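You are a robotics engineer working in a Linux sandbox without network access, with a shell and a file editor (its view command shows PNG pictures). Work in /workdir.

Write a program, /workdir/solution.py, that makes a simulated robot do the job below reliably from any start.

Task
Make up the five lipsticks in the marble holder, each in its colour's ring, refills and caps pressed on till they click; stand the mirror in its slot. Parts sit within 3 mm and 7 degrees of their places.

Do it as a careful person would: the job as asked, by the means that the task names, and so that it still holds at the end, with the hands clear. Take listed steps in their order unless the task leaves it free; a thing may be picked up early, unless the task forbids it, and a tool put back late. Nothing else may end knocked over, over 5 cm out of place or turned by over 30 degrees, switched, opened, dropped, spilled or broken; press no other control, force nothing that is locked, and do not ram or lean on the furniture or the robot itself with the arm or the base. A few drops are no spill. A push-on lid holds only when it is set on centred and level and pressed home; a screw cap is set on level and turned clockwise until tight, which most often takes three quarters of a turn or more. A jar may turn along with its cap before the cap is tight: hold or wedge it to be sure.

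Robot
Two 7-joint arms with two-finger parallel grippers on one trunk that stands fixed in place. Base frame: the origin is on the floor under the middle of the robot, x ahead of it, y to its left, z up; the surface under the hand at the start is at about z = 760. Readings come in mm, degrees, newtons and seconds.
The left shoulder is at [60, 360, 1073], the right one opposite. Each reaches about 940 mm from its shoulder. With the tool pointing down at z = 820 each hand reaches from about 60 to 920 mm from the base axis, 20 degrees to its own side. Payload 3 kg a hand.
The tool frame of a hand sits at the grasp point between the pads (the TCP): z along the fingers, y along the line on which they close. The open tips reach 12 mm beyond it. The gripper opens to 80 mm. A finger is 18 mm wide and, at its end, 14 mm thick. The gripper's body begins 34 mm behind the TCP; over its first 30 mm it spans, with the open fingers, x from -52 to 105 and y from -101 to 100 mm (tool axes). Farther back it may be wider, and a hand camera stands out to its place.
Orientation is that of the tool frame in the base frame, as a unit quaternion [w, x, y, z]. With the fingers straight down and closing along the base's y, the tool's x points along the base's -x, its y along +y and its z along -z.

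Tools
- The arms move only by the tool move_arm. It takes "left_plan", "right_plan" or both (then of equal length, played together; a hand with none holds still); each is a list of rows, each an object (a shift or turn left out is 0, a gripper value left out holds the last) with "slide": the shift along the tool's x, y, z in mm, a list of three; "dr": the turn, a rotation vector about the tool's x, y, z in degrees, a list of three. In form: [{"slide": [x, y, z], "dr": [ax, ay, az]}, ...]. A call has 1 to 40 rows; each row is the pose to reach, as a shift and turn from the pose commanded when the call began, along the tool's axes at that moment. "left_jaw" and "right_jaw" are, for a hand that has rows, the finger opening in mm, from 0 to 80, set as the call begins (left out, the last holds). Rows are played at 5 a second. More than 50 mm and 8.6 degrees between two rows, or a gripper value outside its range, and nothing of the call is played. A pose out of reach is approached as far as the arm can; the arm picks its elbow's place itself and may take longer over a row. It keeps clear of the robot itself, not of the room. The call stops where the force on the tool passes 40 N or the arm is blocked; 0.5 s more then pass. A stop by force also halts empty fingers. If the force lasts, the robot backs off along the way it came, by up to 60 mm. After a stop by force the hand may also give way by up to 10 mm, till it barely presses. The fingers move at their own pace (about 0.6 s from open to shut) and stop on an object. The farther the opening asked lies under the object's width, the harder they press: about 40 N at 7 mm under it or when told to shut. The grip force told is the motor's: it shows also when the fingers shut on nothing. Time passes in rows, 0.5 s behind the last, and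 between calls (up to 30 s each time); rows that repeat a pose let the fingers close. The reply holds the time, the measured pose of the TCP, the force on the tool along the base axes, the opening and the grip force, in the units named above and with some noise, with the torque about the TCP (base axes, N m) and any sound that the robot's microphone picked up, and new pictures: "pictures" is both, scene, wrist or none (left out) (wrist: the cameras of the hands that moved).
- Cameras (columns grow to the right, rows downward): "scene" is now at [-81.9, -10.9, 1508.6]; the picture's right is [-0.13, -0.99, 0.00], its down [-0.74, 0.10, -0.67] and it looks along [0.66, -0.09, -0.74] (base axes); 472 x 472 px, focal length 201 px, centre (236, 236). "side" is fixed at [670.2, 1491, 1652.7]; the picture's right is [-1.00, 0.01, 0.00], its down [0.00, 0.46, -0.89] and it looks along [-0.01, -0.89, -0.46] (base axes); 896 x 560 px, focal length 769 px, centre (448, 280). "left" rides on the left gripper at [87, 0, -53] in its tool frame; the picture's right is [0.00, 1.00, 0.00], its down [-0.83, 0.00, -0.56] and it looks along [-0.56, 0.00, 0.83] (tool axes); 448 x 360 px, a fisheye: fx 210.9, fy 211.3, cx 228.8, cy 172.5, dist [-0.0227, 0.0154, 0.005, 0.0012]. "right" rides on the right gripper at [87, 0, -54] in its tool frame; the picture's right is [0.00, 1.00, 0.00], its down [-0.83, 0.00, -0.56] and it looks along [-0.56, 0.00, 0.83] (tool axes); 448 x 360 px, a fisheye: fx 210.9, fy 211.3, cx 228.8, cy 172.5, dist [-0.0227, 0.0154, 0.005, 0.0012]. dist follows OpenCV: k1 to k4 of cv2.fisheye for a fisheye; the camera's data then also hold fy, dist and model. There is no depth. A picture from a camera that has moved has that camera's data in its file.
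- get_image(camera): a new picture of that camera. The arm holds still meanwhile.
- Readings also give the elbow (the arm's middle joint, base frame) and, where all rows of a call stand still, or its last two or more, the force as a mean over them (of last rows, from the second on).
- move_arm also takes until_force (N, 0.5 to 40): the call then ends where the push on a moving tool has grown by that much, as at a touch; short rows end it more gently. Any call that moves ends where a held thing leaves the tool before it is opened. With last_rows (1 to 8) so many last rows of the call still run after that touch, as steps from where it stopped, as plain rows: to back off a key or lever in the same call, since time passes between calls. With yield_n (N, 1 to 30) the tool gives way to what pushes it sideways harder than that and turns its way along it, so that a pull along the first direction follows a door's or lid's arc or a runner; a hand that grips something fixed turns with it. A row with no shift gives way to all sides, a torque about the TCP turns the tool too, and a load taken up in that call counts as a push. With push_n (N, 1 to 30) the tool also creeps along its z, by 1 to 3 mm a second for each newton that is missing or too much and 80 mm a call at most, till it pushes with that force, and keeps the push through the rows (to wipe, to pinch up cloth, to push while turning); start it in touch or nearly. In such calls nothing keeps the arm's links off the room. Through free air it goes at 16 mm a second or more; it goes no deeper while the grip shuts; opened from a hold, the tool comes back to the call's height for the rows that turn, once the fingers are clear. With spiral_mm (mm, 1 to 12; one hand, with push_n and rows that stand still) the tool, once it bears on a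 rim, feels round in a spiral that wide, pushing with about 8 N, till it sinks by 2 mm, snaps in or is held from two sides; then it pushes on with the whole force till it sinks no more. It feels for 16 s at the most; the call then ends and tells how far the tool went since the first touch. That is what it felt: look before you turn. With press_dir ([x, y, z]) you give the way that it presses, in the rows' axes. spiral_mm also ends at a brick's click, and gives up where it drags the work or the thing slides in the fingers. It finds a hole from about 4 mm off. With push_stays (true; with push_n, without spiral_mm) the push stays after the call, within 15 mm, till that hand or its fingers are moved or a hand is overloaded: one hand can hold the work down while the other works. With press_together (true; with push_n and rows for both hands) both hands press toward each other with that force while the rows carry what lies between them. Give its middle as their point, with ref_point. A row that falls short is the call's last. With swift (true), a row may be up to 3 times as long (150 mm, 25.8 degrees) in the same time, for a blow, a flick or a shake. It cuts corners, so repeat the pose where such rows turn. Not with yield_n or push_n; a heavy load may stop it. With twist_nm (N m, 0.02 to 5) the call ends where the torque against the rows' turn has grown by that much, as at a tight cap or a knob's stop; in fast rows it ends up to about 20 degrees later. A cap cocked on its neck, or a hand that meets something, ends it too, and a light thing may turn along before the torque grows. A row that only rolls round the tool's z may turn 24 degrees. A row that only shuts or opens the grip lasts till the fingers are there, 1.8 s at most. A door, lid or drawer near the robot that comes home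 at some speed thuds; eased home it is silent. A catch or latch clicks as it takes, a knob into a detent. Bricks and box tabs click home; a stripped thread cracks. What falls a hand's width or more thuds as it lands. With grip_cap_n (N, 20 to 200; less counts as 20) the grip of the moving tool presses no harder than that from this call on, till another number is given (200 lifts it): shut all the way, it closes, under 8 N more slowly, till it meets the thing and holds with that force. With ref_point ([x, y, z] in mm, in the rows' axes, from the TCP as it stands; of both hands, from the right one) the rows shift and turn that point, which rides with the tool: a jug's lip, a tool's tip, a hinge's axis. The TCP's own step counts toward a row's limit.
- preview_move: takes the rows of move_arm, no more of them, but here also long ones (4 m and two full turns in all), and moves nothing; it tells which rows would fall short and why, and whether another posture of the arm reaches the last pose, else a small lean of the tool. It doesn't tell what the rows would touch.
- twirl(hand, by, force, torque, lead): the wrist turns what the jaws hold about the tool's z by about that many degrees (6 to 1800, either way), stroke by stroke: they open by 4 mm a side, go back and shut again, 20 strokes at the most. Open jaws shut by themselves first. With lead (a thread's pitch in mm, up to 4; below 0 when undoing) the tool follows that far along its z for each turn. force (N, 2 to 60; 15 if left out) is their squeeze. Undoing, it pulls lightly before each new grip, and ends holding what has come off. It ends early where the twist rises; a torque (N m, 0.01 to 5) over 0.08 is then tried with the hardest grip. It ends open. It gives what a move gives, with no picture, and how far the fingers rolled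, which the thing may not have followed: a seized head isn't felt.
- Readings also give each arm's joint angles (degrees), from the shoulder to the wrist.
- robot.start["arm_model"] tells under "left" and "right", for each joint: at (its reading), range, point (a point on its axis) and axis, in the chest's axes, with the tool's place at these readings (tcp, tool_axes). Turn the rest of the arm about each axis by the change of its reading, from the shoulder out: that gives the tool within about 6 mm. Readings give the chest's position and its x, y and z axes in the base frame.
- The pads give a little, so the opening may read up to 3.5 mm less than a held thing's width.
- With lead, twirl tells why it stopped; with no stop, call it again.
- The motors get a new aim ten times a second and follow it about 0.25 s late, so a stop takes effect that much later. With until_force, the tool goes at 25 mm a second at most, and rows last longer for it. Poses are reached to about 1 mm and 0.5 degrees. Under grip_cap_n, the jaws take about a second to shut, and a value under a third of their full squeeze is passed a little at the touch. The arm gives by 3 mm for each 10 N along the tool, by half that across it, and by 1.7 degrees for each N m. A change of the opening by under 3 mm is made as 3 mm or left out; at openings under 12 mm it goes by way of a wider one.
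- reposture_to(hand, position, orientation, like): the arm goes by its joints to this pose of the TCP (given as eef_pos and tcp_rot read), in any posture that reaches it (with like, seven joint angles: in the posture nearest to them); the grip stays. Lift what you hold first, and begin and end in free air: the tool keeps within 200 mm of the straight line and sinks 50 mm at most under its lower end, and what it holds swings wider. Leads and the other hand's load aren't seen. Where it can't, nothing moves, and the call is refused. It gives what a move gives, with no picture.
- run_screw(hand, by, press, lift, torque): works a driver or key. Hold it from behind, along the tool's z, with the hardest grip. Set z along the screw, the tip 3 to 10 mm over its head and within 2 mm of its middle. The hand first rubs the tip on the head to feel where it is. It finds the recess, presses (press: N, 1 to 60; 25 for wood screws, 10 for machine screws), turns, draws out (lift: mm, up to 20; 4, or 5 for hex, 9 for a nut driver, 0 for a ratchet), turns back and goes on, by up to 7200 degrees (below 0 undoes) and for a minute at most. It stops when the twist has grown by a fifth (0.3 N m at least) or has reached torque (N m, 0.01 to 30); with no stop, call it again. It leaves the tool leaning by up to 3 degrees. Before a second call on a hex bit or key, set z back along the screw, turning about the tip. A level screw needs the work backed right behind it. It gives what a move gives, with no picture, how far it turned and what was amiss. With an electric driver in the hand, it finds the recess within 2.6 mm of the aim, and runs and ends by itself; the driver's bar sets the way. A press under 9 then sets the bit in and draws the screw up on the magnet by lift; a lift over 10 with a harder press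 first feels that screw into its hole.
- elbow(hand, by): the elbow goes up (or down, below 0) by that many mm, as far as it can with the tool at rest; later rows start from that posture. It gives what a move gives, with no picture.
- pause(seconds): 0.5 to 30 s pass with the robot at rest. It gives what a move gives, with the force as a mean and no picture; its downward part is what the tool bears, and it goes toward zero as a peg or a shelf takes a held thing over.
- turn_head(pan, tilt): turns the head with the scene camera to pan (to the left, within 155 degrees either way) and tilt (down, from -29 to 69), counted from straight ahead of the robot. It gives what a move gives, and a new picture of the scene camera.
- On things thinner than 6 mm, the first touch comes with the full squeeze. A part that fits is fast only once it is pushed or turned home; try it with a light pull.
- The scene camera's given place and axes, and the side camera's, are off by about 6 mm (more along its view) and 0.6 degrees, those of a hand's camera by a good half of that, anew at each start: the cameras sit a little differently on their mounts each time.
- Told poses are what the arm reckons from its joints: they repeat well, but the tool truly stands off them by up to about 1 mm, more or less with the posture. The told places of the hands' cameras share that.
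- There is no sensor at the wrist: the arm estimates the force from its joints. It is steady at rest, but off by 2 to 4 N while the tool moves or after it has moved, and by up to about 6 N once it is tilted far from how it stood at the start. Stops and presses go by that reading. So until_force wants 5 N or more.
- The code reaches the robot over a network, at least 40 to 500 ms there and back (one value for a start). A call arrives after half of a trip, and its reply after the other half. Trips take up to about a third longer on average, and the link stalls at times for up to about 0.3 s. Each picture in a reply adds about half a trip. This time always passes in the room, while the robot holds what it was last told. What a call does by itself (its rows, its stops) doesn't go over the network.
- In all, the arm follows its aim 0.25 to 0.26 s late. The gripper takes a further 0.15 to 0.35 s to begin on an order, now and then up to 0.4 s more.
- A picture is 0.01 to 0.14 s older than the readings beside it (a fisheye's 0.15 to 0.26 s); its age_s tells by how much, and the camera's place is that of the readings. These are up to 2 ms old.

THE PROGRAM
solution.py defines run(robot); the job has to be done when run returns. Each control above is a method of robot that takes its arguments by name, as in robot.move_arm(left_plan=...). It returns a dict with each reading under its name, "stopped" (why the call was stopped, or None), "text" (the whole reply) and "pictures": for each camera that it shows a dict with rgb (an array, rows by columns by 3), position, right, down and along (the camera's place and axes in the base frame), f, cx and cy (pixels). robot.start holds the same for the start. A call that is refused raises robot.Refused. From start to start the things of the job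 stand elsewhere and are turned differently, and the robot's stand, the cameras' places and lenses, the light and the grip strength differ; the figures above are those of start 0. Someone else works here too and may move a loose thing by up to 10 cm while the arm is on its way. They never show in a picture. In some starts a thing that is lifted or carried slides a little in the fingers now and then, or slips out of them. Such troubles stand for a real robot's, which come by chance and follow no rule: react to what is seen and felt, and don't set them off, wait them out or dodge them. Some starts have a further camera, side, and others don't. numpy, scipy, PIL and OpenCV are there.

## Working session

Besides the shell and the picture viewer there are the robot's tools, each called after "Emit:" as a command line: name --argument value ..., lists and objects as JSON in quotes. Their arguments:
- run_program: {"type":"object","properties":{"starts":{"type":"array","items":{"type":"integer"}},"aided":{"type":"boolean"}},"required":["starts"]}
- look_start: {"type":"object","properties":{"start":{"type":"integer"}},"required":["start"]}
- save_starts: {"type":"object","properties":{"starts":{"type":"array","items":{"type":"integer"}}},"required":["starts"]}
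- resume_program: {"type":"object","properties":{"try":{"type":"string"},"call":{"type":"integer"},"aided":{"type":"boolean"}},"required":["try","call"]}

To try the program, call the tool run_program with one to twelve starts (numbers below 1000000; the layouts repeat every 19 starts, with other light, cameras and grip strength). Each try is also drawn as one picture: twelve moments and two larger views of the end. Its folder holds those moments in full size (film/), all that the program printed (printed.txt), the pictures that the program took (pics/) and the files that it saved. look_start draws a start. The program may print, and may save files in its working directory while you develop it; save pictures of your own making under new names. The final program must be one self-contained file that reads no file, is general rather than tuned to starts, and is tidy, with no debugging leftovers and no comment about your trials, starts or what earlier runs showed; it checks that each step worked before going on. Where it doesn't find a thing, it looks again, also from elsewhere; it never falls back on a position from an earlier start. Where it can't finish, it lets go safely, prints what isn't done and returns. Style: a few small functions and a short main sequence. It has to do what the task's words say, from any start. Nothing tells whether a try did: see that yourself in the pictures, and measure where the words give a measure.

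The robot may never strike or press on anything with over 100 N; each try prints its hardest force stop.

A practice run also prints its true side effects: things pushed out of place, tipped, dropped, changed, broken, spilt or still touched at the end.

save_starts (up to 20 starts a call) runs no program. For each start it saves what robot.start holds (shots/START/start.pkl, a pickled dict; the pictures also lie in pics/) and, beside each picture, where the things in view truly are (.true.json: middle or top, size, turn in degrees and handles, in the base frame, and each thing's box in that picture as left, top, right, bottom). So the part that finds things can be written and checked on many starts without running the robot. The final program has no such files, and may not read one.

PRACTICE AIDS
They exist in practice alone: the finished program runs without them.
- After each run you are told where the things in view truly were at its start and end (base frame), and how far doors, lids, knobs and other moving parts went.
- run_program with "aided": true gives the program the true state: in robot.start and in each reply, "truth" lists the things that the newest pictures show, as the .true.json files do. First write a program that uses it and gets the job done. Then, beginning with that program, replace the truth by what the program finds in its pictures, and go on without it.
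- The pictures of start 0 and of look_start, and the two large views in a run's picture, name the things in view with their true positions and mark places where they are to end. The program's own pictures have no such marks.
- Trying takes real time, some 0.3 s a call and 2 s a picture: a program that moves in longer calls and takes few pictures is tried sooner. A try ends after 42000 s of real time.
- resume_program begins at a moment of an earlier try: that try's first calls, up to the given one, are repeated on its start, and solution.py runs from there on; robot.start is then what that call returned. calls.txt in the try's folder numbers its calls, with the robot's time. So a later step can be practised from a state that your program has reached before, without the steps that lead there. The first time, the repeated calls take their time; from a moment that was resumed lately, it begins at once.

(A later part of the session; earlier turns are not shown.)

```bash
cd /workdir && ls && wc -l src/*.py && cat run.sh && cat src/a_base.py src/b_view.py
```

```text
__pycache__
build.sh
col.py
collect.py
data
dev_restore.py
dev_tail.py
ed.py
geo.py
harness.py
lg.sh
lg2.py
lg3.py
lib0.py
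mos.py
pics
run.sh
runs
sheet.py
shots
sol.py
solution.py
src
src_old1
src_old2
src_old3
start0
t_cal.py
t_case.py
t_dump.py
t_flat.py
t_hand.py
t_hard.py
t_hs.py
t_hull.py
t_map.py
t_map2.py
t_map3.py
t_mem.py
t_met.py
t_parts.py
t_plan.py
t_push.py
t_refit.py
t_scene.py
t_show.py
t_sight.py
t_stack.py
t_stands.py
t_stats.py
t_stuck.py
t_tray.py
t_x.py
tmp_main.py
truth.py
v
   99 src/a_base.py
  107 src/b_view.py
   98 src/c_holder.py
  332 src/d_things.py
  154 src/e_scene.py
  166 src/f_arm.py
  325 src/g_plan.py
  187 src/h_survey.py
  371 src/i_job.py
 1839 total
#!/bin/sh
cd /workdir && cat src/*.py > sol.py && printf '\n\ndef dbg(*a): pass\nSTATE = {}\n' >> sol.py && cat src/*.py ${1:-/dev/null} dev_tail.py > solution.py && python3 -c "import sol"
"""Make up five lipsticks in the marble holder and stand the mirror in its slot.

Everything is found with the two wrist cameras, which are first calibrated on the
holder's rings. Standing parts go straight to the holder. A lying part is lifted by
its lower end and passed to the other hand, which takes it along its axis.
Lengths are in mm, angles in degrees, forces in N; a part's axis points from its
lower to its upper end.
"""
import contextlib
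import copy
import itertools
from dataclasses import dataclass, replace

import cv2
import numpy as np
from scipy import ndimage
from scipy.optimize import least_squares, linear_sum_assignment
from scipy.spatial.transform import Rotation

UP = np.array([0.0, 0.0, 1.0])
TABLE, TRAY_FLOOR, TRAY_RIM, HOLE_FLOOR, HOLDER_TOP = 760.0, 765.0, 771.5, 768.0, 786.0

# In the order of the rings, with log(R/G) and log(B/G) of each paint.
COLOURS = {"red": (0.85, 0.03), "pink": (0.53, 0.2), "orange": (0.56, -0.38),
           "purple": (0.44, 0.42), "brown": (0.33, -0.16)}
WOOD = (0.11, -0.165)
# Each kind of part as a stack of cylinders: from, to, radius, is gold.
PROFILES = {"case": [(0, 30, 11, False), (30, 41, 8.25, True)],
            "refill": [(0, 9, 5.25, True), (9, 28, 8.2, True), (28, 43, 6, False), (43, 46, 4, False)],
            "cap": [(0, 5, 11, True), (5, 54, 11, False)]}
SEATS = {"case": HOLE_FLOOR, "refill": 799.0, "cap": 798.0}  # the height of each part's lower end when it is home
CELL = 2.0
RING_PITCH, RING_ROW, SLOT_ROW = 44.0, -10.0, 30.5


class Trouble(Exception):
    """A step went wrong; the scene needs a new look."""


# ---------------------------------------------------------------- geometry

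def unit(v):
    v = np.asarray(v, float)
    return v / (np.linalg.norm(v, axis=-1, keepdims=True) + 1e-12)


def heading(angle):
    """The level unit vector at this angle from the base's x."""
    a = np.radians(angle)
    return np.stack([np.cos(a), np.sin(a), np.zeros_like(a)], -1)


def bearing(v):
    return np.degrees(np.arctan2(v[1], v[0]))


def turn(vector):
    return Rotation.from_rotvec(vector, degrees=True).as_matrix()


def at_height(point, z):
    return np.array([point[0], point[1], z], float)


def at_level(points, z):
    return points * [1, 1, 0] + z * UP


def ramp(x, low, high):
    return np.clip((x - low) / (high - low), 0, 1)


def beyond(a, b):
    """The distance to a solid's corner, from the distances beyond its two faces (below nil: inside it)."""
    return np.hypot(np.maximum(a, 0), np.maximum(b, 0)) + np.minimum(np.maximum(a, b), 0)


def grid(*ranges):
    return np.stack(np.meshgrid(*ranges, indexing="ij"), -1)


def place(pose, local):
    """Points of a level thing's own frame in the base frame; pose is x, y, angle (or rows of them)."""
    pose, local = np.asarray(pose, float)[..., None, :], np.asarray(local, float)
    along, across = heading(pose[..., 2]), heading(pose[..., 2] + 90)
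    return pose * [1, 1, 0] + local[..., :1] * along + local[..., 1:2] * across + local[..., 2:] * UP


def refine(score, start, spread, rounds=10, count=40):
    """Climb score, which rates rows of parameters, by the cross-entropy method."""
    rng = np.random.default_rng(0)
    best, shape = np.array(start, float), np.diag(np.asarray(spread, float))
    for _ in range(rounds):
        draws = rng.standard_normal((count // 2, len(best)))
        draws = np.vstack([draws, -draws])
        elite = draws[np.argsort(-score(best + draws @ shape))[:count // 5]]
        best = best + elite.mean(0) @ shape
        shape = np.linalg.cholesky(0.25 * np.eye(len(best)) + 0.6 * elite.T @ elite / len(elite)).T @ shape
    return best, float(score(best[None])[0])


# ---------------------------------------------------------------- pictures

MIDDLE = np.s_[40:220:3, 110:340:3]


class Eye:
    """What is learnt about one wrist camera: how it sits on its mount and how it sees white."""

    def __init__(self):
        self.mount = np.zeros(6)
        self.white = None
        self.rays = None

    def pixel_rays(self, picture):
        if self.rays is None:
            rows, columns = np.indices(picture["rgb"].shape[:2])
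            x, y = (columns - picture["cx"]) / picture["f"], (rows - picture["cy"]) / picture["fy"]
            angle = radius = np.hypot(x, y) + 1e-9
            for _ in range(8):
                angle = radius / fisheye_gain(angle, picture["dist"])
            self.rays = np.dstack([x * np.sin(angle) / radius, y * np.sin(angle) / radius, np.cos(angle)])
        return self.rays


def fisheye_gain(angle, k):
    a = angle * angle
    return 1 + a * (k[0] + a * (k[1] + a * (k[2] + a * k[3])))


class View:
    """One wrist picture: its camera, and maps from 0 to 1 of what each pixel looks like."""

    def __init__(self, picture, eye, opening):
        self.picture, self.eye, self.maps = picture, eye, {}
        self.aim(eye.mount)
        logs = np.log(cv2.GaussianBlur(picture["rgb"].astype(np.float32), (0, 0), 0.7) + 4)
        self.light = self.maps["light"] = logs.mean(2) - np.median(logs[MIDDLE])
        self.chroma = logs[..., [0, 2]] - logs[..., [1]]
        self.white = np.median(self.chroma[MIDDLE], (0, 1)) - WOOD if eye.white is None else eye.white
        self.chroma -= self.white
        # Nil on marble, tray and wood alike, high on every paint and below nil on gold.
        self.tint = self.chroma[..., 0] + 0.6 * self.chroma[..., 1]
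        self.tint -= np.median(self.tint[MIDDLE])
        self.valid = self.clear_of_hand(opening)
        self.free = self.valid.copy()

    def aim(self, mount):
        told = np.array([self.picture[k] for k in ("right", "down", "along")], float)
        self.origin = np.array(self.picture["position"], float) + mount[:3] @ told
        self.axes = turn(mount[3:]) @ told

    def clear_of_hand(self, opening):
        """The pixels that show neither the lens's rim nor the hand itself."""
        rays = self.eye.pixel_rays(self.picture)
        back, side, ahead = rays @ [0, 0.83, 0.56], abs(rays[..., 0]), rays @ [0, -0.56, 0.83]
        finger = (ahead < 0.9 * back) & (side * 78 > (opening / 2 - 4) * back) & (side * 78 < (opening / 2 + 34) * back)
        return ((rays[..., 2] > 0.48) & (ahead > 0.3 * back) & ~finger).astype(np.float32)

    def project(self, points):
        q = (points - self.origin) @ self.axes.T
        radius = np.hypot(q[..., 0], q[..., 1]) + 1e-9
        angle = np.minimum(np.arctan2(radius, q[..., 2]), 1.5)
        scale = angle * fisheye_gain(angle, self.picture["dist"]) / radius
        return (self.picture["f"] * scale * q[..., 0] + self.picture["cx"],
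                self.picture["fy"] * scale * q[..., 1] + self.picture["cy"])

    def sample(self, image, points):
        """The image's values where these points show; nil outside it."""
        x, y = (a.reshape(-1, a.shape[-1]).astype(np.float32) for a in self.project(points))
        return cv2.remap(image, x, y, cv2.INTER_LINEAR).reshape(points.shape[:-1] + image.shape[2:])

    def merit(self, points):
        """How much this view tells of things at these points; from straight above, upright walls look pale."""
        distance = np.linalg.norm(points - self.origin, axis=-1)
        slant = np.linalg.norm((points - self.origin)[..., :2], axis=-1) / distance
        return (200 / distance) ** 4 * (0.05 + ramp(slant, 0.25, 0.5))

    def looks(self, name):
        """The map for a paint's colour, for 'gold', 'grey' or 'light'."""
        if name not in self.maps:
            yellow = WOOD[1] - self.chroma[..., 1]
            if name == "grey":
                found = ramp(yellow / WOOD[1], 0.2, 0.8) * ramp(abs(self.tint), 0.2, 0.1)
            elif name == "gold":
                found = ramp(yellow - 0.5 * self.tint, 0.04, 0.22) * ramp(self.tint, 0.2, 0.05)
            else:
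                u, v = COLOURS[name]
                found = ramp(self.tint / (u + 0.6 * v), 0.12, 0.55) * ramp(abs(self.hue() - bearing((u, v))), 24, 13)
            self.maps[name] = cv2.morphologyEx(found.astype(np.float32), cv2.MORPH_CLOSE, np.ones((3, 3)))
        return self.maps[name]

    def blend(self, colour):
        """The map for what is neither this paint nor gold alone, but may be both, or a part's dark hollow."""
        if ("blend", colour) not in self.maps:
            hue = np.degrees(np.arctan2(self.chroma[..., 1], self.chroma[..., 0]))
            mixed = ramp(self.tint, 0.04, 0.12) * ramp(hue - bearing(COLOURS[colour]), 12, 2) * ramp(hue, -80, -65)
            self.maps["blend", colour] = np.maximum(mixed, ramp(-self.light, 0.7, 1.1))
        return self.maps["blend", colour]

    def hue(self):
        """The hue of the paint at or beside each pixel."""
        if "hue" not in self.maps:
            mean = cv2.GaussianBlur(self.chroma * np.maximum(self.tint, 0)[..., None] ** 3, (0, 0), 1.5)
            self.maps["hue"] = np.degrees(np.arctan2(mean[..., 1], mean[..., 0]))
        return self.maps["hue"]
```

```bash
cd /workdir && cat src/c_holder.py src/d_things.py
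```

```text
# ---------------------------------------------------------------- the holder

RINGS = np.array([[(i - 2) * RING_PITCH, RING_ROW, HOLDER_TOP] for i in range(5)])
CIRCLE = heading(np.arange(0, 360, 10.0))


def ring_score(view, colour, centres):
    """How well a ring of this colour shows around each of these centres, up to 1."""
    def circle(image, radius):
        return view.sample(image, centres[..., None, :] + radius * CIRCLE)
    paint = view.looks(colour) * view.valid
    return (circle(paint, 16.8) - circle(paint, 19.2)).mean(-1) / 2 + \
        (circle(paint, 15.7) - circle(paint, 21.5)).mean(-1) / 2


def search_holder(views):
    """The holder's pose anywhere in front of the robot, and how well its rings show there."""
    cells = grid(np.arange(280, 860, 2.0), np.arange(-340, 300, 2.0), [HOLDER_TOP])[:, :, 0]
    radius = np.linalg.norm(grid(*[np.arange(-24, 25, 2.0)] * 2), axis=-1)
    ring, around = abs(radius - 15.7) < 2.5, abs(radius - 22) < 2
    kernel = ring / ring.sum() - around / around.sum()
    maps = [np.max([cv2.filter2D(v.sample(v.looks(colour) * v.valid, cells), -1, kernel) for v in views], 0)
            for colour in COLOURS]
    best = (-1, None)
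    for angle in range(0, 360, 2):
        shifts = np.round(place([0, 0, angle], RINGS)[:, :2] / 2).astype(int)
        total = sum(np.roll(np.minimum(m, 0.6), -shift, (0, 1)) for m, shift in zip(maps, shifts)) / 3
        cell = np.unravel_index(total.argmax(), total.shape)
        best = max(best, (total[cell], [*cells[cell][:2], angle]), key=lambda b: b[0])
    return np.array(best[1]), best[0]


def sight_rings(view, holder, reach):
    """The rings that show in a view: their numbers and the points at which they seem to lie."""
    seen = {}
    for i, (colour, centre) in enumerate(zip(COLOURS, place(holder, RINGS))):
        if view.sample(view.valid, centre + 20 * CIRCLE).min() > 0.5:
            tries = centre + grid(*[np.arange(-reach, reach + 0.1, 1.5)] * 2, [0]).reshape(-1, 3)
            point, score = refine(lambda points: ring_score(view, colour, points * [1, 1, 0] + HOLDER_TOP * UP),
                                  tries[ring_score(view, colour, tries).argmax()], [0.8, 0.8, 1], 7, 30)
            if score > 0.35:
                seen[i] = at_height(point, HOLDER_TOP)
    return seen


def fit_holder(views, holder):
    """Refine the holder's pose on as much of its rings as shows. Gives the pose and a score up to 1."""
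    def rings(poses, radius):
        return np.moveaxis(place(poses, (RINGS[:, None] + radius * CIRCLE).reshape(-1, 3)).reshape(-1, 5, len(CIRCLE), 3), 1, 0)

    def score(poses, inner, outer):
        total = 0
        for view, weight in zip(views, weights):
            for colour, on, off, w in zip(COLOURS, rings(poses, inner), rings(poses, outer), weight):
                total = total + (view.sample(view.looks(colour), on) - view.sample(view.looks(colour), off)) @ w[0]
        return total / (np.sum(weights) + 10)
    for inner, outer, spread in ((15.7, 21.5, 2.5), (16.6, 19.4, 0.6)):
        weights = [view.sample(view.free, rings(holder, 15)) * view.sample(view.free, rings(holder, 21)) for view in views]
        holder, _ = refine(lambda poses: score(poses, inner, outer), holder, [spread, spread, spread / 2], 8, 30)
    return holder, score(holder[None], 15.7, 21.5)[0]


def parts_in_ring(view, colour, ring):
    """How many parts of a lipstick stand in a ring, from the paint and gold on the side that faces the camera."""
    facing = unit(at_level(view.origin - ring, 0))

    def share(name, radius, low, high):
        skin = grid([radius], [-3, 0, 3], np.arange(low, high, 1.0)).reshape(-1, 3)
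        return view.sample(view.looks(name), place([*ring[:2], bearing(facing)], skin)).mean()
    if share(colour, 6, 829, 838) > 0.35:
        return 3 if share(colour, 9, 812, 824) > share("gold", 9, 812, 824) else 2
    return int(share("gold", 8, 800, 830) + share(colour, 11, 792, 801) > 0.4)


def marble_white(views, holder):
    marble = place(holder, grid(np.arange(-105, 106, 5.0), [14, 18, 22], [HOLDER_TOP]).reshape(-1, 3))
    return np.median(np.vstack([v.white + v.sample(v.chroma, marble)[v.sample(v.valid, marble) > 0.9]
                                for v in views]), 0)


def calibrate(eye, views, holder):
    """Fit the camera's mount to rings seen from several sides. Gives the holder's pose and the misfit."""
    sights = [(view, i, np.array(view.project(point))) for view in views
              for i, point in sight_rings(view, holder, 9).items()]
    if len(sights) < 10:
        return holder, np.inf

    def errors(x):
        for view in views:
            view.aim(x[:6])
        rings = place(x[6:], RINGS)
        return np.concatenate([view.project(rings[i]) - pixel for view, i, pixel in sights]
                              + [x[:6] / [15, 15, 15, 2, 2, 2]])
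    fit = least_squares(errors, [*eye.mount, *holder], loss="soft_l1", f_scale=0.4)
    eye.mount = fit.x[:6]
    return fit.x[6:], np.sqrt(np.mean(errors(fit.x) ** 2))


# ---------------------------------------------------------------- trays and mirror

TRAY_HALF, TRAY_CORNER = np.array([90.0, 124.0]), 15.0
MIRROR_HALF, MIRROR_HEIGHT, MIRROR_GRIP, STAND_TOP = 40.0, 85.0, 77.0, 774.0


def depth_in(pose, points, half=TRAY_HALF, corner=TRAY_CORNER):
    """How far these points lie inside a rounded oblong, by default a tray's outline (below nil: outside)."""
    offset = points - at_height(pose, 0)
    x, y = (abs(offset @ heading(pose[2] + 90 * i)) - half[i] + corner for i in (0, 1))
    return corner - beyond(x, y)


def fit_tray(views, tray, spread):
    """Fit a tray's outline, grey within and wood without. Gives its pose and a score up to 1."""
    rim = [(sx * TRAY_HALF[0], y, sx, 0) for sx in (-1, 1) for y in np.arange(-105, 106, 7)] + \
          [(x, sy * TRAY_HALF[1], 0, sy) for sy in (-1, 1) for x in np.arange(-70, 71, 7)]
    rim = np.array(rim, float)
    spots, outward = np.c_[rim[:, :2], np.zeros(len(rim))], np.c_[rim[:, 2:], np.zeros(len(rim))]

    def score(poses, gap):
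        total = weights = 0
        for view in views:
            sight = view.origin - place(tray, spots)
            wall_shows = np.sum(sight * place([0, 0, tray[2]], outward), 1) > 0
            edge = spots + np.where(wall_shows, TABLE, TRAY_RIM)[:, None] * UP
            weight = view.sample(view.valid, place(tray, edge)) * (200 / np.linalg.norm(sight, axis=1)) ** 4
            inner, outer = (view.sample(view.looks("grey"), place(poses, edge + k * gap * outward)) for k in (-1, 1))
            total, weights = total + (inner - outer) @ weight, weights + weight.sum()
        return total / (weights + 1e-6)
    for gap in (max(spread, 2), 1.2):
        tray, _ = refine(lambda poses: score(poses, gap), tray, [gap, gap, gap / 2], 7, 30)
    return tray, score(tray[None], 3)[0]


def mosaic(views, name, cells):
    """The mean of a map over the views that show each cell, the better views counting more."""
    total = weights = 0
    for view in views:
        weight = view.sample(view.free, cells) * view.merit(cells)
        total, weights = total + weight * view.sample(view.looks(name), cells), weights + weight
    return (total / (weights + 0.02)).astype(np.float32)


def best_matches(image, cells, kernel, angles, count):
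    """The poses at which a turned kernel matches an image best, no two of them close together."""
    matches = np.array([cv2.filter2D(image, -1, kernel(a), borderType=cv2.BORDER_CONSTANT) for a in angles])
    best = matches.max(0)
    peaks = np.argwhere(best == ndimage.maximum_filter(best, 9))
    peaks = peaks[np.argsort(-best[tuple(peaks.T)])[:count]]
    return [np.array([*cells[i, j, :2], angles[matches[:, i, j].argmax()]]) for i, j in peaks]


def search_tray(views, cells):
    def kernel(angle):
        depth = depth_in([0, 0, angle], grid(*[np.arange(-160, 161, CELL)] * 2, [0])[:, :, 0])
        inner, outer = (depth > 0) & (depth < 12), (depth < 0) & (depth > -12)
        return inner / inner.sum() - outer / outer.sum()
    guesses = best_matches(mosaic(views, "grey", at_level(cells, TRAY_FLOOR)), cells, kernel, range(-90, 90, 4), 3)
    return max((fit_tray(views, pose, 4) for pose in guesses), key=lambda fit: fit[1])


def search_stands(views, tray):
    """The small empty rings that are fixed on a tray, in its own frame."""
    local = grid(np.arange(-76, 77, 1.0), np.arange(-110, 111, 1.0), [STAND_TOP])[:, :, 0]
    radius = np.linalg.norm(grid(*[np.arange(-9, 10)] * 2), axis=-1)
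    ring, hole = abs(radius - 7.2) < 1, radius < 4
    cells = place(tray, local)
    match = cv2.filter2D(mosaic(views, "light", cells), -1, ring / ring.sum() - hole / hole.sum())
    match *= ndimage.uniform_filter(mosaic(views, "grey", cells), 15)
    return local[(match == ndimage.maximum_filter(match, 21)) & (match > 0.35)]


def mirror_edges(foot):
    """Points along the mirror's top and sides, and for each the way out of the mirror."""
    top = [(x, 0, foot + MIRROR_HEIGHT, 0, 0, 1) for x in np.arange(-38, 39, 4)]
    sides = [(k * MIRROR_HALF, 0, foot + z, k, 0, 0) for k in (-1, 1) for z in np.arange(24, 84, 5)]
    return np.hsplit(np.array(top + sides, float), 2)


def mirror_score(views, poses, foot, gap):
    """How well the gold frame shows for these poses, up to 1."""
    edges, outward = mirror_edges(foot)
    ends = np.array([[k * 37, 0, foot + MIRROR_HEIGHT] for k in (-1, 1) for _ in range(5)], float)
    edges, outward = np.vstack([edges, ends]), np.vstack([outward, np.tile(UP, (10, 1))])
    spots, total, weights = place(poses, edges - outward * 0.7), 0, 0
    tangent = place(poses * [0, 0, 1], np.cross(outward, [0, 1, 0]))
    tangent[:, -10:] = place(poses * [0, 0, 1], np.tile([0, 1, 0], (10, 1)))
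    for view in views:
        sight = spots - view.origin
        across = unit(np.cross(sight, tangent))
        weight = view.sample(view.valid, spots) * (200 / np.linalg.norm(sight.mean((0, 1)))) ** 2
        on, left, right = (view.sample(view.looks("gold"), spots + k * across) for k in (0, -gap, gap))
        near = sum(view.sample(view.looks("gold"), spots + k * across) for k in (-1.5, 1.5))
        total, weights = total + (weight * (on + near - 1.5 * (left + right)) / 3).sum(-1), weights + weight.sum(-1)
    return total / (weights + 5)


def fit_mirror(views, mirror, foot=TRAY_FLOOR):
    return refine(lambda poses: mirror_score(views, poses, foot, 5), mirror, [1.5, 1.5, 1.5], 9, 30)


def search_mirror(views, cells):
    """The standing mirror, found by its top edge."""
    def kernel(angle):
        window = grid(*[np.arange(-48, 49, CELL)] * 2, [0])[:, :, 0]
        along, across = abs(window @ heading(angle)), abs(window @ heading(angle + 90))
        edge, beside = (along < MIRROR_HALF) & (across < 2.5), (along < MIRROR_HALF + 7) & (across < 9)
        return edge / edge.sum() - beside / beside.sum()
    gold = mosaic(views, "gold", at_level(cells, TRAY_FLOOR + MIRROR_HEIGHT))
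    return max((fit_mirror(views, pose) for pose in best_matches(gold, cells, kernel, range(0, 180, 5), 4)),
               key=lambda fit: fit[1])


def hide(view, corners):
    """Leave out the pixels within the outline of these points."""
    if (corners - view.origin).dot(view.axes[2]).min() > 0:
        hull = cv2.convexHull(np.round(np.stack(view.project(corners), -1)).astype(np.int32))
        cv2.fillConvexPoly(view.free, hull, 0)


def mirror_outline(mirror, foot):
    edges, outward = mirror_edges(foot)
    rim = np.vstack([edges + 1.5 * outward, [[-41.5, 0, foot], [41.5, 0, foot]]])
    return place(mirror, np.vstack([rim + [0, 3.5, 0], rim - [0, 3.5, 0]]))


# ---------------------------------------------------------------- lipstick parts

@dataclass(eq=False)
class Part:
    kind: str
    colour: str
    centre: np.ndarray
    axis: np.ndarray
    gain: float = 0.0
    quality: float = 0.0
    chroma: np.ndarray = None

    def __str__(self):
        return f"{self.colour} {self.kind}"

    @property
    def length(self):
        return PROFILES[self.kind][-1][1]

    @property
    def radius(self):
        return max(piece[2] for piece in PROFILES[self.kind])

    def point(self, s):
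        """The point of the axis that lies s above the lower end."""
        return self.centre + np.multiply.outer(np.asarray(s, float) - self.length / 2, self.axis)

    def carried(self, old, new):
        """The part as it rides along from one pose (position, axes) to another."""
        rotation = new[1] @ old[1].T
        return replace(self, centre=new[0] + rotation @ (self.centre - old[0]), axis=rotation @ self.axis)

    def gap(self, points):
        """The distance of these points from the part."""
        offset = points - self.point(0)
        along = offset @ self.axis
        side = np.sqrt(np.maximum((offset * offset).sum(-1) - along * along, 0))
        return np.min([beyond(side - radius, abs(along - (low + high) / 2) - (high - low) / 2)
                       for low, high, radius, _ in PROFILES[self.kind]], 0)


def half_height(kind, rise):
    """How far a part reaches below its centre when its axis has this upward share."""
    length, level = PROFILES[kind][-1][1], np.sqrt(np.maximum(1 - rise ** 2, 0))
    return np.max([(length / 2 - s) * rise + radius * level
                   for low, high, radius, _ in PROFILES[kind] for s in (low, high)], 0)


def floor_at(trays, points):
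    return TABLE + (TRAY_FLOOR - TABLE) * np.any([depth_in(tray, points) > 0 for tray in trays], 0)


class Patch:
    """The pixels around a point in the best views, on which guesses at a part are rated."""

    def __init__(self, views, colour, centre, step, reach=36, most=4, least=0.4):
        columns = []
        views = [v for v in views if v.sample(v.free, centre + 14 * CIRCLE).mean() >= least]
        for view in sorted(views, key=lambda v: -v.merit(centre))[:most]:
            size = np.linalg.norm(view.origin - centre) / view.picture["f"]
            stride, (x, y), half = max(1, round(step / size)), view.project(centre), 1.25 * reach / size
            box = np.s_[max(int(y - half), 0):int(y + half):stride, max(int(x - half), 0):int(x + half):stride]
            rays = view.eye.rays[box] @ view.axes
            keep = (np.linalg.norm(np.cross(rays, centre - view.origin), axis=-1) < reach) & (view.free[box] > 0)
            maps = [image[box][keep] for image in (view.chroma, view.looks(colour), view.looks("gold"), view.blend(colour))]
            same = [*(view.origin - centre), stride ** 2 * size / min(len(views), most)]
            columns.append(np.column_stack([rays[keep], np.tile(same, (keep.sum(), 1)), *maps]))
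        data = np.vstack(columns or [np.zeros((0, 12))]).astype(np.float32)
        self.centre, self.blur = centre, np.float32(step)
        self.rays, self.origins, self.weight, self.chroma = data[:, :3], data[:, 3:6], data[:, 6], data[:, 7:9]
        self.paint, self.gold, blend = data[:, 9:].T
        self.worth = [self.weight * (2 * np.maximum(share, 0.6 * blend) - 0.9) for share in (self.paint, self.gold)]

    def cover(self, kind, centres, axes, grown=0):
        """For each guess and pixel, how much of the pixel shows the part's paint and how much its gold."""
        rays, origins, length = self.rays, self.origins, PROFILES[kind][-1][1]
        axes = axes.astype(np.float32)
        base = (centres - self.centre - axes * length / 2).astype(np.float32)
        cos = axes @ rays.T
        sin = np.sqrt(1.000001 - np.minimum(cos * cos, 1))
        side = abs(np.cross(base, axes) @ rays.T - axes @ np.cross(rays, origins).T) / sin
        along = ((base @ rays.T - (origins * rays).sum(1)) * cos
                 - (base * axes).sum(1)[:, None] + axes @ origins.T) / sin
        inside = {False: -99, True: -99}
        for low, high, radius, is_gold in PROFILES[kind]:
            bulge = np.sqrt(np.maximum((radius + grown) ** 2 - side * side, 0)) * abs(cos)
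            ends = bulge + ((high - low) / 2 + grown) * sin - abs(along - (high + low) / 2 * sin)
            inside[is_gold] = np.maximum(inside[is_gold], np.minimum(radius + grown - side, ends))
        paint, gold = (np.clip(0.5 + inside[k] / self.blur, 0, 1) for k in (False, True))
        both, gold_in_front = np.maximum(paint + gold - 1, 0), (cos > 0) == PROFILES[kind][0][3]
        return paint - both * gold_in_front, gold - both * ~gold_in_front

    def gain(self, kind, centres, axes):
        """The area that looks as each guess would have it, less the area that doesn't."""
        paint, gold = self.cover(kind, centres, axes)
        return paint @ self.worth[0] + gold @ self.worth[1]

    def rated(self, part):
        """The part with its gain, and with a quality up to 1: paint and gold in place, and no paint around."""
        pose = part.kind, part.centre[None], part.axis[None]
        paint, gold = (share[0] * self.weight for share in self.cover(*pose))
        around = (sum(self.cover(*pose, 6)) - sum(self.cover(*pose, 3)))[0] * self.weight
        paint, gold, around = (share @ seen / (share.sum() + 10)
                               for share, seen in ((paint, self.paint), (gold, self.gold), (around, self.paint)))
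        quality = np.sqrt(paint * max(gold, 0.3 * (part.kind == "cap"))) - around
        return replace(part, gain=float(self.gain(*pose)[0]), quality=float(quality))

    def fit_resting(self, part, trays, spread, rounds=7):
        """Refine a guess that stands upright or lies flat."""
        def poses(rows):
            axes = heading(rows[:, 2]) if abs(part.axis[2]) < 0.7 else np.sign(part.axis[2]) * UP + 0 * rows
            return rows * [1, 1, 0] + (floor + half_height(part.kind, axes[:, 2]))[:, None] * UP, axes
        floor = floor_at(trays, part.centre)
        row, _ = refine(lambda rows: self.gain(part.kind, *poses(rows)), [*part.centre[:2], bearing(part.axis)],
                        [spread, spread, 3 * spread], rounds, 24)
        centres, axes = poses(row[None])
        return self.rated(replace(part, centre=centres[0], axis=axes[0]))

    def fit_free(self, part, shifts, tilts, spread=2):
        """Refine a guess by shifting it along some directions and tilting it toward others."""
        def poses(rows):
            return part.centre + rows[:, :len(shifts)] @ shifts, unit(20 * part.axis + rows[:, len(shifts):] @ tilts)
        start = np.zeros(len(shifts) + len(tilts))
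        row, _ = refine(lambda rows: self.gain(part.kind, *poses(rows)), start, start + spread, 10, 36)
        centres, axes = poses(row[None])
        return self.rated(replace(part, centre=centres[0], axis=axes[0]))

    def fit(self, part, trays):
        """Refine a guess: upright or flat, unless it clearly leans on something."""
        resting = self.fit_resting(part, trays, 1.2)
        free = self.fit_free(resting, np.eye(3), np.eye(3))
        low = free.centre[2] - half_height(free.kind, free.axis[2])
        leans = 0.2 < abs(free.axis[2]) < 0.97 and abs(low - 763) < 7 and free.gain > 1.2 * resting.gain
        part = free if leans else resting
        return replace(part, chroma=self.paint_chroma(part))

    def guess(self, kind, colour, seed, trays):
        """The best rough pose, lying or standing, that puts the part's paint near the seed."""
        length = PROFILES[kind][-1][1]
        painted = np.array([piece[:2] for piece in PROFILES[kind] if not piece[3]])
        shifts = length / 2 - np.linspace(painted.min() + 7, painted.max() - 7, 3)
        level = np.repeat(heading(np.arange(0, 360, 20.0)), 3, 0)
        axes = np.vstack([level, np.repeat([UP, -UP if kind == "cap" else UP], 25, 0)])
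        offsets = np.vstack([level * np.tile(shifts, 18)[:, None],
                             np.tile(grid(*[np.arange(-8, 9, 4)] * 2, [0]).reshape(-1, 3), (2, 1))])
        centres = at_height(seed, floor_at(trays, seed)) + offsets + half_height(kind, axes[:, 2])[:, None] * UP
        gains = self.gain(kind, centres, axes)
        return Part(kind, colour, centres[gains.argmax()], axes[gains.argmax()], gains.max())

    def paint_chroma(self, part):
        """The chroma of the reddest fifth of the part's paint, which mirrors its surroundings least."""
        paint = self.cover(part.kind, part.centre[None], part.axis[None], -1)[0][0] * self.paint > 0.5
        chroma = self.chroma[paint] if paint.any() else np.zeros((1, 2))
        return np.median(chroma[chroma[:, 0] >= np.percentile(chroma[:, 0], 80)], 0)


def outline(part, margin=0.5):
    """Points on the rims of a part's cylinders, a set for each cylinder."""
    a = unit(np.cross(part.axis, [0.6, 0.48, 0.64]))
    circle = CIRCLE[::3, :1] * a + CIRCLE[::3, 1:2] * np.cross(part.axis, a)
    return [np.vstack([part.point(s) + (radius + margin) * circle for s in (low - margin, high + margin)])
            for low, high, radius, _ in PROFILES[part.kind]]


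def hide_part(views, part, margin=0.5):
    for view, points in itertools.product(views, outline(part, margin)):
        hide(view, points)


def paint_seeds(views, colour, cells, wanted):
    """Where in the wanted cells the views agree on a blob of this paint."""
    for z in (773, 800):
        paint = ndimage.gaussian_filter(mosaic(views, colour, at_level(cells, z)), 5.5 / CELL)
        peaks = (paint == ndimage.maximum_filter(paint, 11)) & (paint > (0.15 if z == 773 else 0.27)) & wanted
        yield from at_level(cells, z)[peaks]


def detect(views, colour, seed, trays):
    """The part that best explains a blob of paint, or None."""
    patch = Patch(views, colour, seed, 2.6, 46)
    guesses = [patch.guess(kind, colour, seed, trays) for kind in PROFILES]
    least = max(0.4 * max(g.gain for g in guesses), 25)
    part = max((patch.fit_resting(g, trays, 2.5, 6) for g in guesses if g.gain > least),
               key=lambda p: p.gain, default=None)
    return part if part and part.quality > 0.15 else None


def find_parts(views, cells, wanted, trays):
    """All parts in the wanted cells that the views still show, clearest first."""
    found = []
    for _ in range(3):
        guesses = [detect(views, colour, seed, trays) for colour in COLOURS
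                   for seed in paint_seeds(views, colour, cells, wanted)]
        before = len(found)
        for guess in sorted(filter(None, guesses), key=lambda g: -g.gain * g.quality):
            if Patch(views, guess.colour, guess.centre, 2.6).rated(guess).gain > 0.6 * guess.gain:
                part = Patch(views, guess.colour, guess.centre, 1.5, most=5).fit(guess, trays)
                if part.quality > 0.25:
                    found.append(part)
                    hide_part(views, part)
        if len(found) == before:
            break
    return found
```

```bash
cd /workdir && cat src/e_scene.py src/f_arm.py
```

```text
# ---------------------------------------------------------------- the scene

HOLDER_HALF = np.array([117.5, 42.5])
VOXEL = 4.0
PLOT = grid(np.arange(160, 1000, VOXEL), np.arange(-800, 720, VOXEL), [0])[:, :, 0]
LEVELS = np.arange(TABLE + 3, 1100, 2 * VOXEL)
FAR = 15.0


def bare_floor(view, trays):
    """The pixels that show the table, a tray or a known thing."""
    rays = view.eye.rays @ view.axes
    spots = view.origin + rays * (TABLE - view.origin[2]) / np.minimum(rays[..., 2:], -0.05)
    wood = (np.linalg.norm(cv2.GaussianBlur(view.chroma, (0, 0), 1) - WOOD, axis=-1) < 0.08) & (view.valid > 0)
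    wood &= view.light > np.median(view.light[wood]) - 0.4
    return view.valid * np.any([wood, view.free == 0] + [depth_in(tray, spots) > -5 for tray in trays], 0)


def flatness(views, cells):
    """How well the views agree on a pattern at the table's height, up to 1."""
    blur, spots, total, energy, weights = ndimage.gaussian_filter, at_level(cells, TABLE + 3), 0, 0, 0
    for view in views:
        weight, light = ndimage.minimum_filter(view.sample(view.free, spots), 3), view.sample(blur(view.light, 0.8), spots)
        detail = light - blur(light * weight, 2.5) / (blur(weight, 2.5) + 1e-6)
        total, energy, weights = total + weight * detail, energy + weight * detail ** 2, weights + weight
    shared = blur((total ** 2 - energy) / np.maximum(weights - 1, 1), 2.2)
    return (weights > 2.5) * shared / (blur(energy, 2.2) + 0.003 * weights + 1e-6)


def clutter_heights(views, cells, trays):
    """How high unknown things may reach over each cell: up to where the views see the floor past them."""
    masks = [np.dstack([view.valid, bare_floor(view, trays)]) for view in views]
    seen, free = np.moveaxis([sum(view.sample(mask, at_level(cells, z)) for view, mask in zip(views, masks))
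                              for z in LEVELS[LEVELS < 1040]], -1, 0)
    solid, height = free < 0.4 + 0.12 * seen, LEVELS[:len(seen), None, None] - TABLE
    rooted = ndimage.binary_opening(solid & (np.cumsum(~solid, 0) <= 2) & (seen > 0.5), np.ones((2, 2, 2)))
    rooted = np.max(rooted * height, 0) * rooted[0]
    # Tall things may overhang within their footprint, and of mirror-like things only the top shows.
    nearby = ndimage.grey_dilation(ndimage.grey_opening(rooted, 3), (5, 21))
    tops = ndimage.binary_opening(solid & (seen > 3.5) & (height < 100), np.ones((1, 3, 3)))
    tops = np.max(tops * height, 0) * (ndimage.maximum_filter(rooted, 21) < 200)
    low = np.where(flatness(views, cells) > 0.42, np.minimum(rooted, 3), np.maximum(rooted, tops))
    heights = np.where(nearby > 130, np.maximum(np.minimum(nearby, 4 * rooted), tops), low)
    return np.maximum(ndimage.grey_opening(heights, 5), np.minimum(heights, 3))  # specks are shadows


class Scene:
    """What is known of the things on the table."""

    def __init__(self):
        self.holder = self.middle = self.mirror = None
        self.trays, self.stands = {}, {}
        self.parts, self.tried, self.surveys = [], [], 0
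        # Parts in the holder and those that clicked there, each as kind and colour.
        self.placed, self.clicked, self.mirror_placed = [], [], False
        self.heights, self.clutter = np.zeros(PLOT.shape[:2]), np.full((len(LEVELS), *PLOT.shape[:2]), FAR)

    def side_of(self, point):
        return "left" if point[1] > self.middle[1] else "right"

    def due(self, kind):
        """The colours whose lipsticks need a part of this kind next."""
        return [colour for colour in COLOURS if sum(name[1] == colour for name in self.placed) == list(PROFILES).index(kind)]

    def unclicked(self, kind):
        """The colours whose lipsticks end in a part of this kind that isn't pressed home."""
        return [colour for name, colour in self.placed if name == kind != "case" and (kind, colour) not in self.clicked]

    def seat(self, kind, colour):
        """The part as it is to sit in the holder."""
        ring = place(self.holder, RINGS)[list(COLOURS).index(colour)]
        return Part(kind, colour, at_height(ring, SEATS[kind] + PROFILES[kind][-1][1] / 2), UP)

    def slot(self):
        """The mirror's pose in the holder."""
        return np.array([*place(self.holder, [[0, SLOT_ROW, 0]])[0, :2], self.holder[2]])

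    def hide_fixtures(self, views):
        """Leave the holder, what sits in it and the mirror out of these views."""
        for view in views:
            view.free = view.valid.copy()
            hide(view, place(self.holder, grid([-112, 112], [-32, 12], [HOLDER_TOP]).reshape(-1, 3)))
            if self.mirror is not None:
                hide(view, mirror_outline(self.mirror, TRAY_FLOOR))
        for kind, colour in self.placed:
            hide_part(views, self.seat(kind, colour), 2)

    def map_clutter(self, views, sign):
        """Renew the map of all other things on one side of the table."""
        for view in views:
            hide(view, place(self.holder, grid(*[[-h - 2, h + 2] for h in HOLDER_HALF], [TABLE, HOLDER_TOP]).reshape(-1, 3)))
        for part in self.parts:
            hide_part(views, part, 3)
        side = sign * (PLOT[0, :, 1] - self.middle[1]) > 0
        self.heights[:, side] = clutter_heights(views, PLOT[:, side], self.trays.values())
        self.heights *= np.all([depth_in(tray, PLOT) < -6 for tray in self.trays.values()], 0)
        self.heights *= PLOT[..., 0] > min(tray[0] for tray in self.trays.values()) - TRAY_HALF[0] - 45
        self.heights *= depth_in(self.holder, PLOT, HOLDER_HALF) < -12
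        solid = LEVELS[:, None, None] - TABLE <= np.where(self.heights > 150, 285, self.heights)
        size = [2 * VOXEL, VOXEL, VOXEL]
        self.clutter = ndimage.distance_transform_edt(~solid, size) - ndimage.distance_transform_edt(solid, size)

    def clutter_gap(self, points):
        index = (points - PLOT[0, 0] - LEVELS[0] * UP) / [VOXEL, VOXEL, 2 * VOXEL]
        return ndimage.map_coordinates(self.clutter, np.moveaxis(index[..., [2, 0, 1]], -1, 0), order=1, mode="nearest")

    def blocks(self):
        """The upright fixtures: pose, half sizes, corner radius and top of each."""
        yield self.holder, HOLDER_HALF, 0, HOLDER_TOP
        for side, tray in self.trays.items():
            yield from ((at_height(spot, 0), (9, 9), 9, STAND_TOP) for spot in place(tray, self.stands[side]))
        if self.mirror is not None:
            yield self.mirror, (MIRROR_HALF, 2.5), 0, TRAY_FLOOR + MIRROR_HEIGHT
            yield self.mirror, (45, 9), 0, TRAY_FLOOR + 16

    def without(self, part):
        scene = copy.copy(self)
        scene.parts = [other for other in self.parts if other is not part]
        return scene

    def gap(self, points):
        """The distance of these points from the nearest known thing above the floor, up to FAR."""
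        flat = points.reshape(-1, 3)
        gaps = np.full(len(flat), FAR)

        def add(centre, reach, top, gap):
            near = np.flatnonzero(flat[:, 2] < top + FAR)
            near = near[np.hypot(*(flat[near, :2] - centre[:2]).T) < reach + FAR]
            gaps[near] = np.minimum(gaps[near], gap(flat[near]))
        for tray in self.trays.values():
            add(tray, 154, TRAY_RIM, lambda p: beyond(np.maximum(-depth_in(tray, p, corner=0), depth_in(tray, p) - 4), p[:, 2] - TRAY_RIM))
        for pose, half, corner, top in self.blocks():
            add(pose, np.hypot(*half), top, lambda p: beyond(-depth_in(pose, p, half, corner), p[:, 2] - top))
        for part in self.parts + [self.seat(*name) for name in self.placed]:
            add(part.centre, 30, part.centre[2] + half_height(part.kind, part.axis[2]), part.gap)
        return gaps.reshape(points.shape[:-1])

    def identify(self, kind):
        """The loose parts of one kind, by the colour that each must have."""
        colours = [colour for colour in COLOURS if (kind, colour) not in self.placed]
        parts = [part for part in self.parts if part.kind == kind]

        def misfit(part, colour):
            hue = (bearing(part.chroma) - bearing(COLOURS[colour])) / 9
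            purity = np.log(max(part.chroma[0], 0.01) / (COLOURS[colour][0] + 0.04)) / 0.16
            doubt = max(1 - part.quality / (0.4 if abs(part.axis[2]) > 0.9 else 0.6), 0)
            return hue ** 2 + purity ** 2 + 25 * doubt
        cost = [[misfit(part, colour) for part in parts] + [18] * 5 for colour in colours]
        found = {colours[i]: parts[j] for i, j in zip(*linear_sum_assignment(cost)) if j < len(parts)}
        for colour, part in found.items():
            part.colour = colour
        return found


# ---------------------------------------------------------------- the arms

TOOL = (np.zeros(3), np.eye(3))
NEAREST, REACH = 255.0, 760.0  # how near to the shoulder and how far from it the wrist moves with ease


def attitude(yaw, lean=(0, 0)):
    """The tool's axes: fingers down but leaning toward the base's x and y; at yaw 0 the camera is on the robot's side."""
    return turn([lean[1], -lean[0], 0]) @ turn([0, 0, yaw]) @ np.diag([-1.0, 1, -1])


def lean_of(direction):
    return unit(direction[:2]) * np.degrees(np.arctan2(np.hypot(*direction[:2]), -direction[2]))


def yaw_and_lean(axes):
    lean = lean_of(axes[:, 2])
    return -bearing(attitude(0, lean).T @ axes[:, 0]), lean


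def angle_between(axes, other):
    return np.degrees(Rotation.from_matrix(axes.T @ other).magnitude())


class Arm:
    """One arm, moved along straight lines, with its wrist camera and what it holds (in the tool frame)."""

    def __init__(self, robot, side):
        self.robot, self.side, self.sign = robot, side, 1 if side == "left" else -1
        self.shoulder = np.array([60, 360 * self.sign, 1073.0])
        self.eye, self.held, self.has_mirror, self.clicked = Eye(), None, False, False
        self.read(robot.start)

    def call(self, control, **arguments):
        try:
            return getattr(self.robot, control)(**arguments)
        except self.robot.Refused as refusal:
            raise Trouble(f"{control} was refused: {refusal}") from refusal

    def read(self, reply):
        w, x, y, z = reply[f"{self.side}_tcp_rot"]
        self.reply, self.angles = reply, reply[f"{self.side}_joint angles"]
        self.opening, self.grip = reply[f"{self.side}_opening"], reply[f"{self.side}_finger_force"]
        self.position = np.array(reply[f"{self.side}_eef_pos"], float)
        self.axes = Rotation.from_quat([x, y, z, w]).as_matrix()
        self.force = np.array(reply.get(f"{self.side}_mean force", reply[f"{self.side}_contact_force"]), float)
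        self.clicked |= "snap" in str(reply.get("heard"))

    @property
    def pose(self):
        return self.position, self.axes

    @property
    def load(self):
        """The held part in the base frame."""
        return self.held.carried(TOOL, self.pose)

    def centred(self, part):
        """A part in the tool frame, once the fingers have shut on it."""
        held = part.carried(self.pose, TOOL)
        axis = held.axis * ([0, 1, 0] if self.opening > 2 * part.radius + 14 else [1, 0, 1])
        return replace(held, centre=held.centre * [1, 0, 1], axis=unit(axis))

    def wrist_turn(self, position, yaw):
        """The yaw in the middle of the wrist's range at a position, and how far this yaw is from it."""
        middle = bearing(position - self.shoulder) - 45 * self.sign
        return middle, (yaw - middle + 180) % 360 - 180

    def overreach(self, positions, axes):
        """How far the wrist would be beyond easy reach in these poses."""
        return np.linalg.norm(positions - 210 * axes[..., 2] - self.shoulder, axis=-1) - REACH

    def cramp(self, positions, axes):
        """How far the wrist would be too near to the shoulder in these poses, or on its way up from them."""
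        x, y, z = (positions - 210 * axes[..., 2] - self.shoulder).T
        return NEAREST - np.hypot(np.hypot(x, y) - 88, np.maximum(z, 0))

    def outward(self, position):
        return unit(at_level(position - self.shoulder, 0))

    def within_reach(self, position, axes):
        return position + (max(self.cramp(position, axes), 0) - max(self.overreach(position, axes), 0)) * self.outward(position)

    def lift_elbow(self):
        if abs(self.angles[2]) > 25 and self.angles[1] > 15:
            self.read(self.call("elbow", hand=self.side, by=200))

    @property
    def twisted(self):
        return abs(self.angles[2]) > 40

    def reposture(self, position, axes):
        """Go by the joints to a pose high in free air, with the arm in its usual posture."""
        x, y, z, w = Rotation.from_matrix(axes).as_quat()
        swing, yaw = bearing(position - self.shoulder), sum(self.wrist_turn(position, yaw_and_lean(axes)[0]))
        with contextlib.suppress(Trouble):
            self.read(self.call("reposture_to", hand=self.side, position=list(position), orientation=[w, x, y, z],
                                like=[-self.sign * swing, -25, 0, 140, 0, 65, self.sign * (yaw - swing)]))

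    def path(self, start, end, step):
        """Poses from one pose to another that keep off the shoulder and turn the wrist the way that its range allows."""
        (yaw0, lean0), (yaw1, lean1) = yaw_and_lean(start[1]), yaw_and_lean(end[1])
        yaw0, yaw1 = sum(self.wrist_turn(start[0], yaw0)), sum(self.wrist_turn(end[0], yaw1))
        if abs((yaw1 - yaw0 + 180) % 360 - 180) < 8:
            yaw1 = yaw0 + (yaw1 - yaw0 + 180) % 360 - 180
        turned = np.hypot(yaw1 - yaw0, np.linalg.norm(lean1 - lean0))
        count = int(np.ceil(max(np.linalg.norm(end[0] - start[0]) / step, turned / 8, 1)))
        poses = [(start[0] + t * (end[0] - start[0]), attitude(yaw0 + t * (yaw1 - yaw0), lean0 + t * (lean1 - lean0)))
                 for t in np.arange(1, count + 1) / count]
        allowed = max(self.cramp(*start), self.cramp(*end), 0)
        return [(position + max(self.cramp(position, axes) - allowed, 0) * self.outward(position), axes) for position, axes in poses]

    def plan(self, poses):
        return {f"{self.side}_plan": [{"slide": list(self.axes.T @ (position - self.position)),
                                       "dr": list(Rotation.from_matrix(self.axes.T @ axes).as_rotvec(degrees=True))}
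                                      for position, axes in poses]}

    def move(self, position=None, axes=None, step=35, hold=0, jaw=None, **options):
        """Go straight to a pose. True if nothing stopped the hand."""
        end = (self.position if position is None else np.array(position, float), self.axes if axes is None else axes)
        poses = self.path(self.pose, end, step) + [end] * hold
        if jaw is not None:
            options[f"{self.side}_jaw"] = float(np.clip(jaw, 0, 80))
        for first in range(0, len(poses), 40):
            self.read(self.call("move_arm", **self.plan(poses[first:first + 40]), **options))
            if self.reply["stopped"]:
                return False
        return True

    def go(self, position=None, axes=None, **options):
        """Move through free air, and make sure that the hand got there."""
        position, axes = self.position if position is None else position, self.axes if axes is None else axes
        for _ in range(2):
            if not self.move(position, axes, **options):
                raise Trouble(f"the {self.side} hand was stopped: {self.reply['stopped']}")
            if np.linalg.norm(self.position - position) < 6 and angle_between(self.axes, axes) < 3:
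                return
        raise Trouble(f"the {self.side} hand fell short")

    def shift(self, vector, step=35, **options):
        return self.move(self.position + vector, step=step, **options)

    def set_jaw(self, opening):
        if not self.move(hold=4, jaw=opening):
            self.move(hold=4, jaw=opening)

    def grips(self, least, most):
        return self.grip > 8 and least < self.opening < most

    def reaches(self, *poses):
        """Whether the arm can go through these poses from where it is."""
        stops = [self.pose, *poses]
        path = [pose for a, b in zip(stops, stops[1:]) for pose in self.path(a, b, 45)[::-3][::-1]]
        return "every row is in reach" in self.call("preview_move", **self.plan(path))["text"]

    def view(self):
        view = View(self.reply["pictures"][self.side], self.eye, self.opening)
        if self.held:
            hide_part([view], self.load, 3)
        return view

    def look(self, position=None, axes=None, jaw=None):
        self.go(position, axes, hold=2, jaw=jaw, pictures="wrist")
        return self.view()
```

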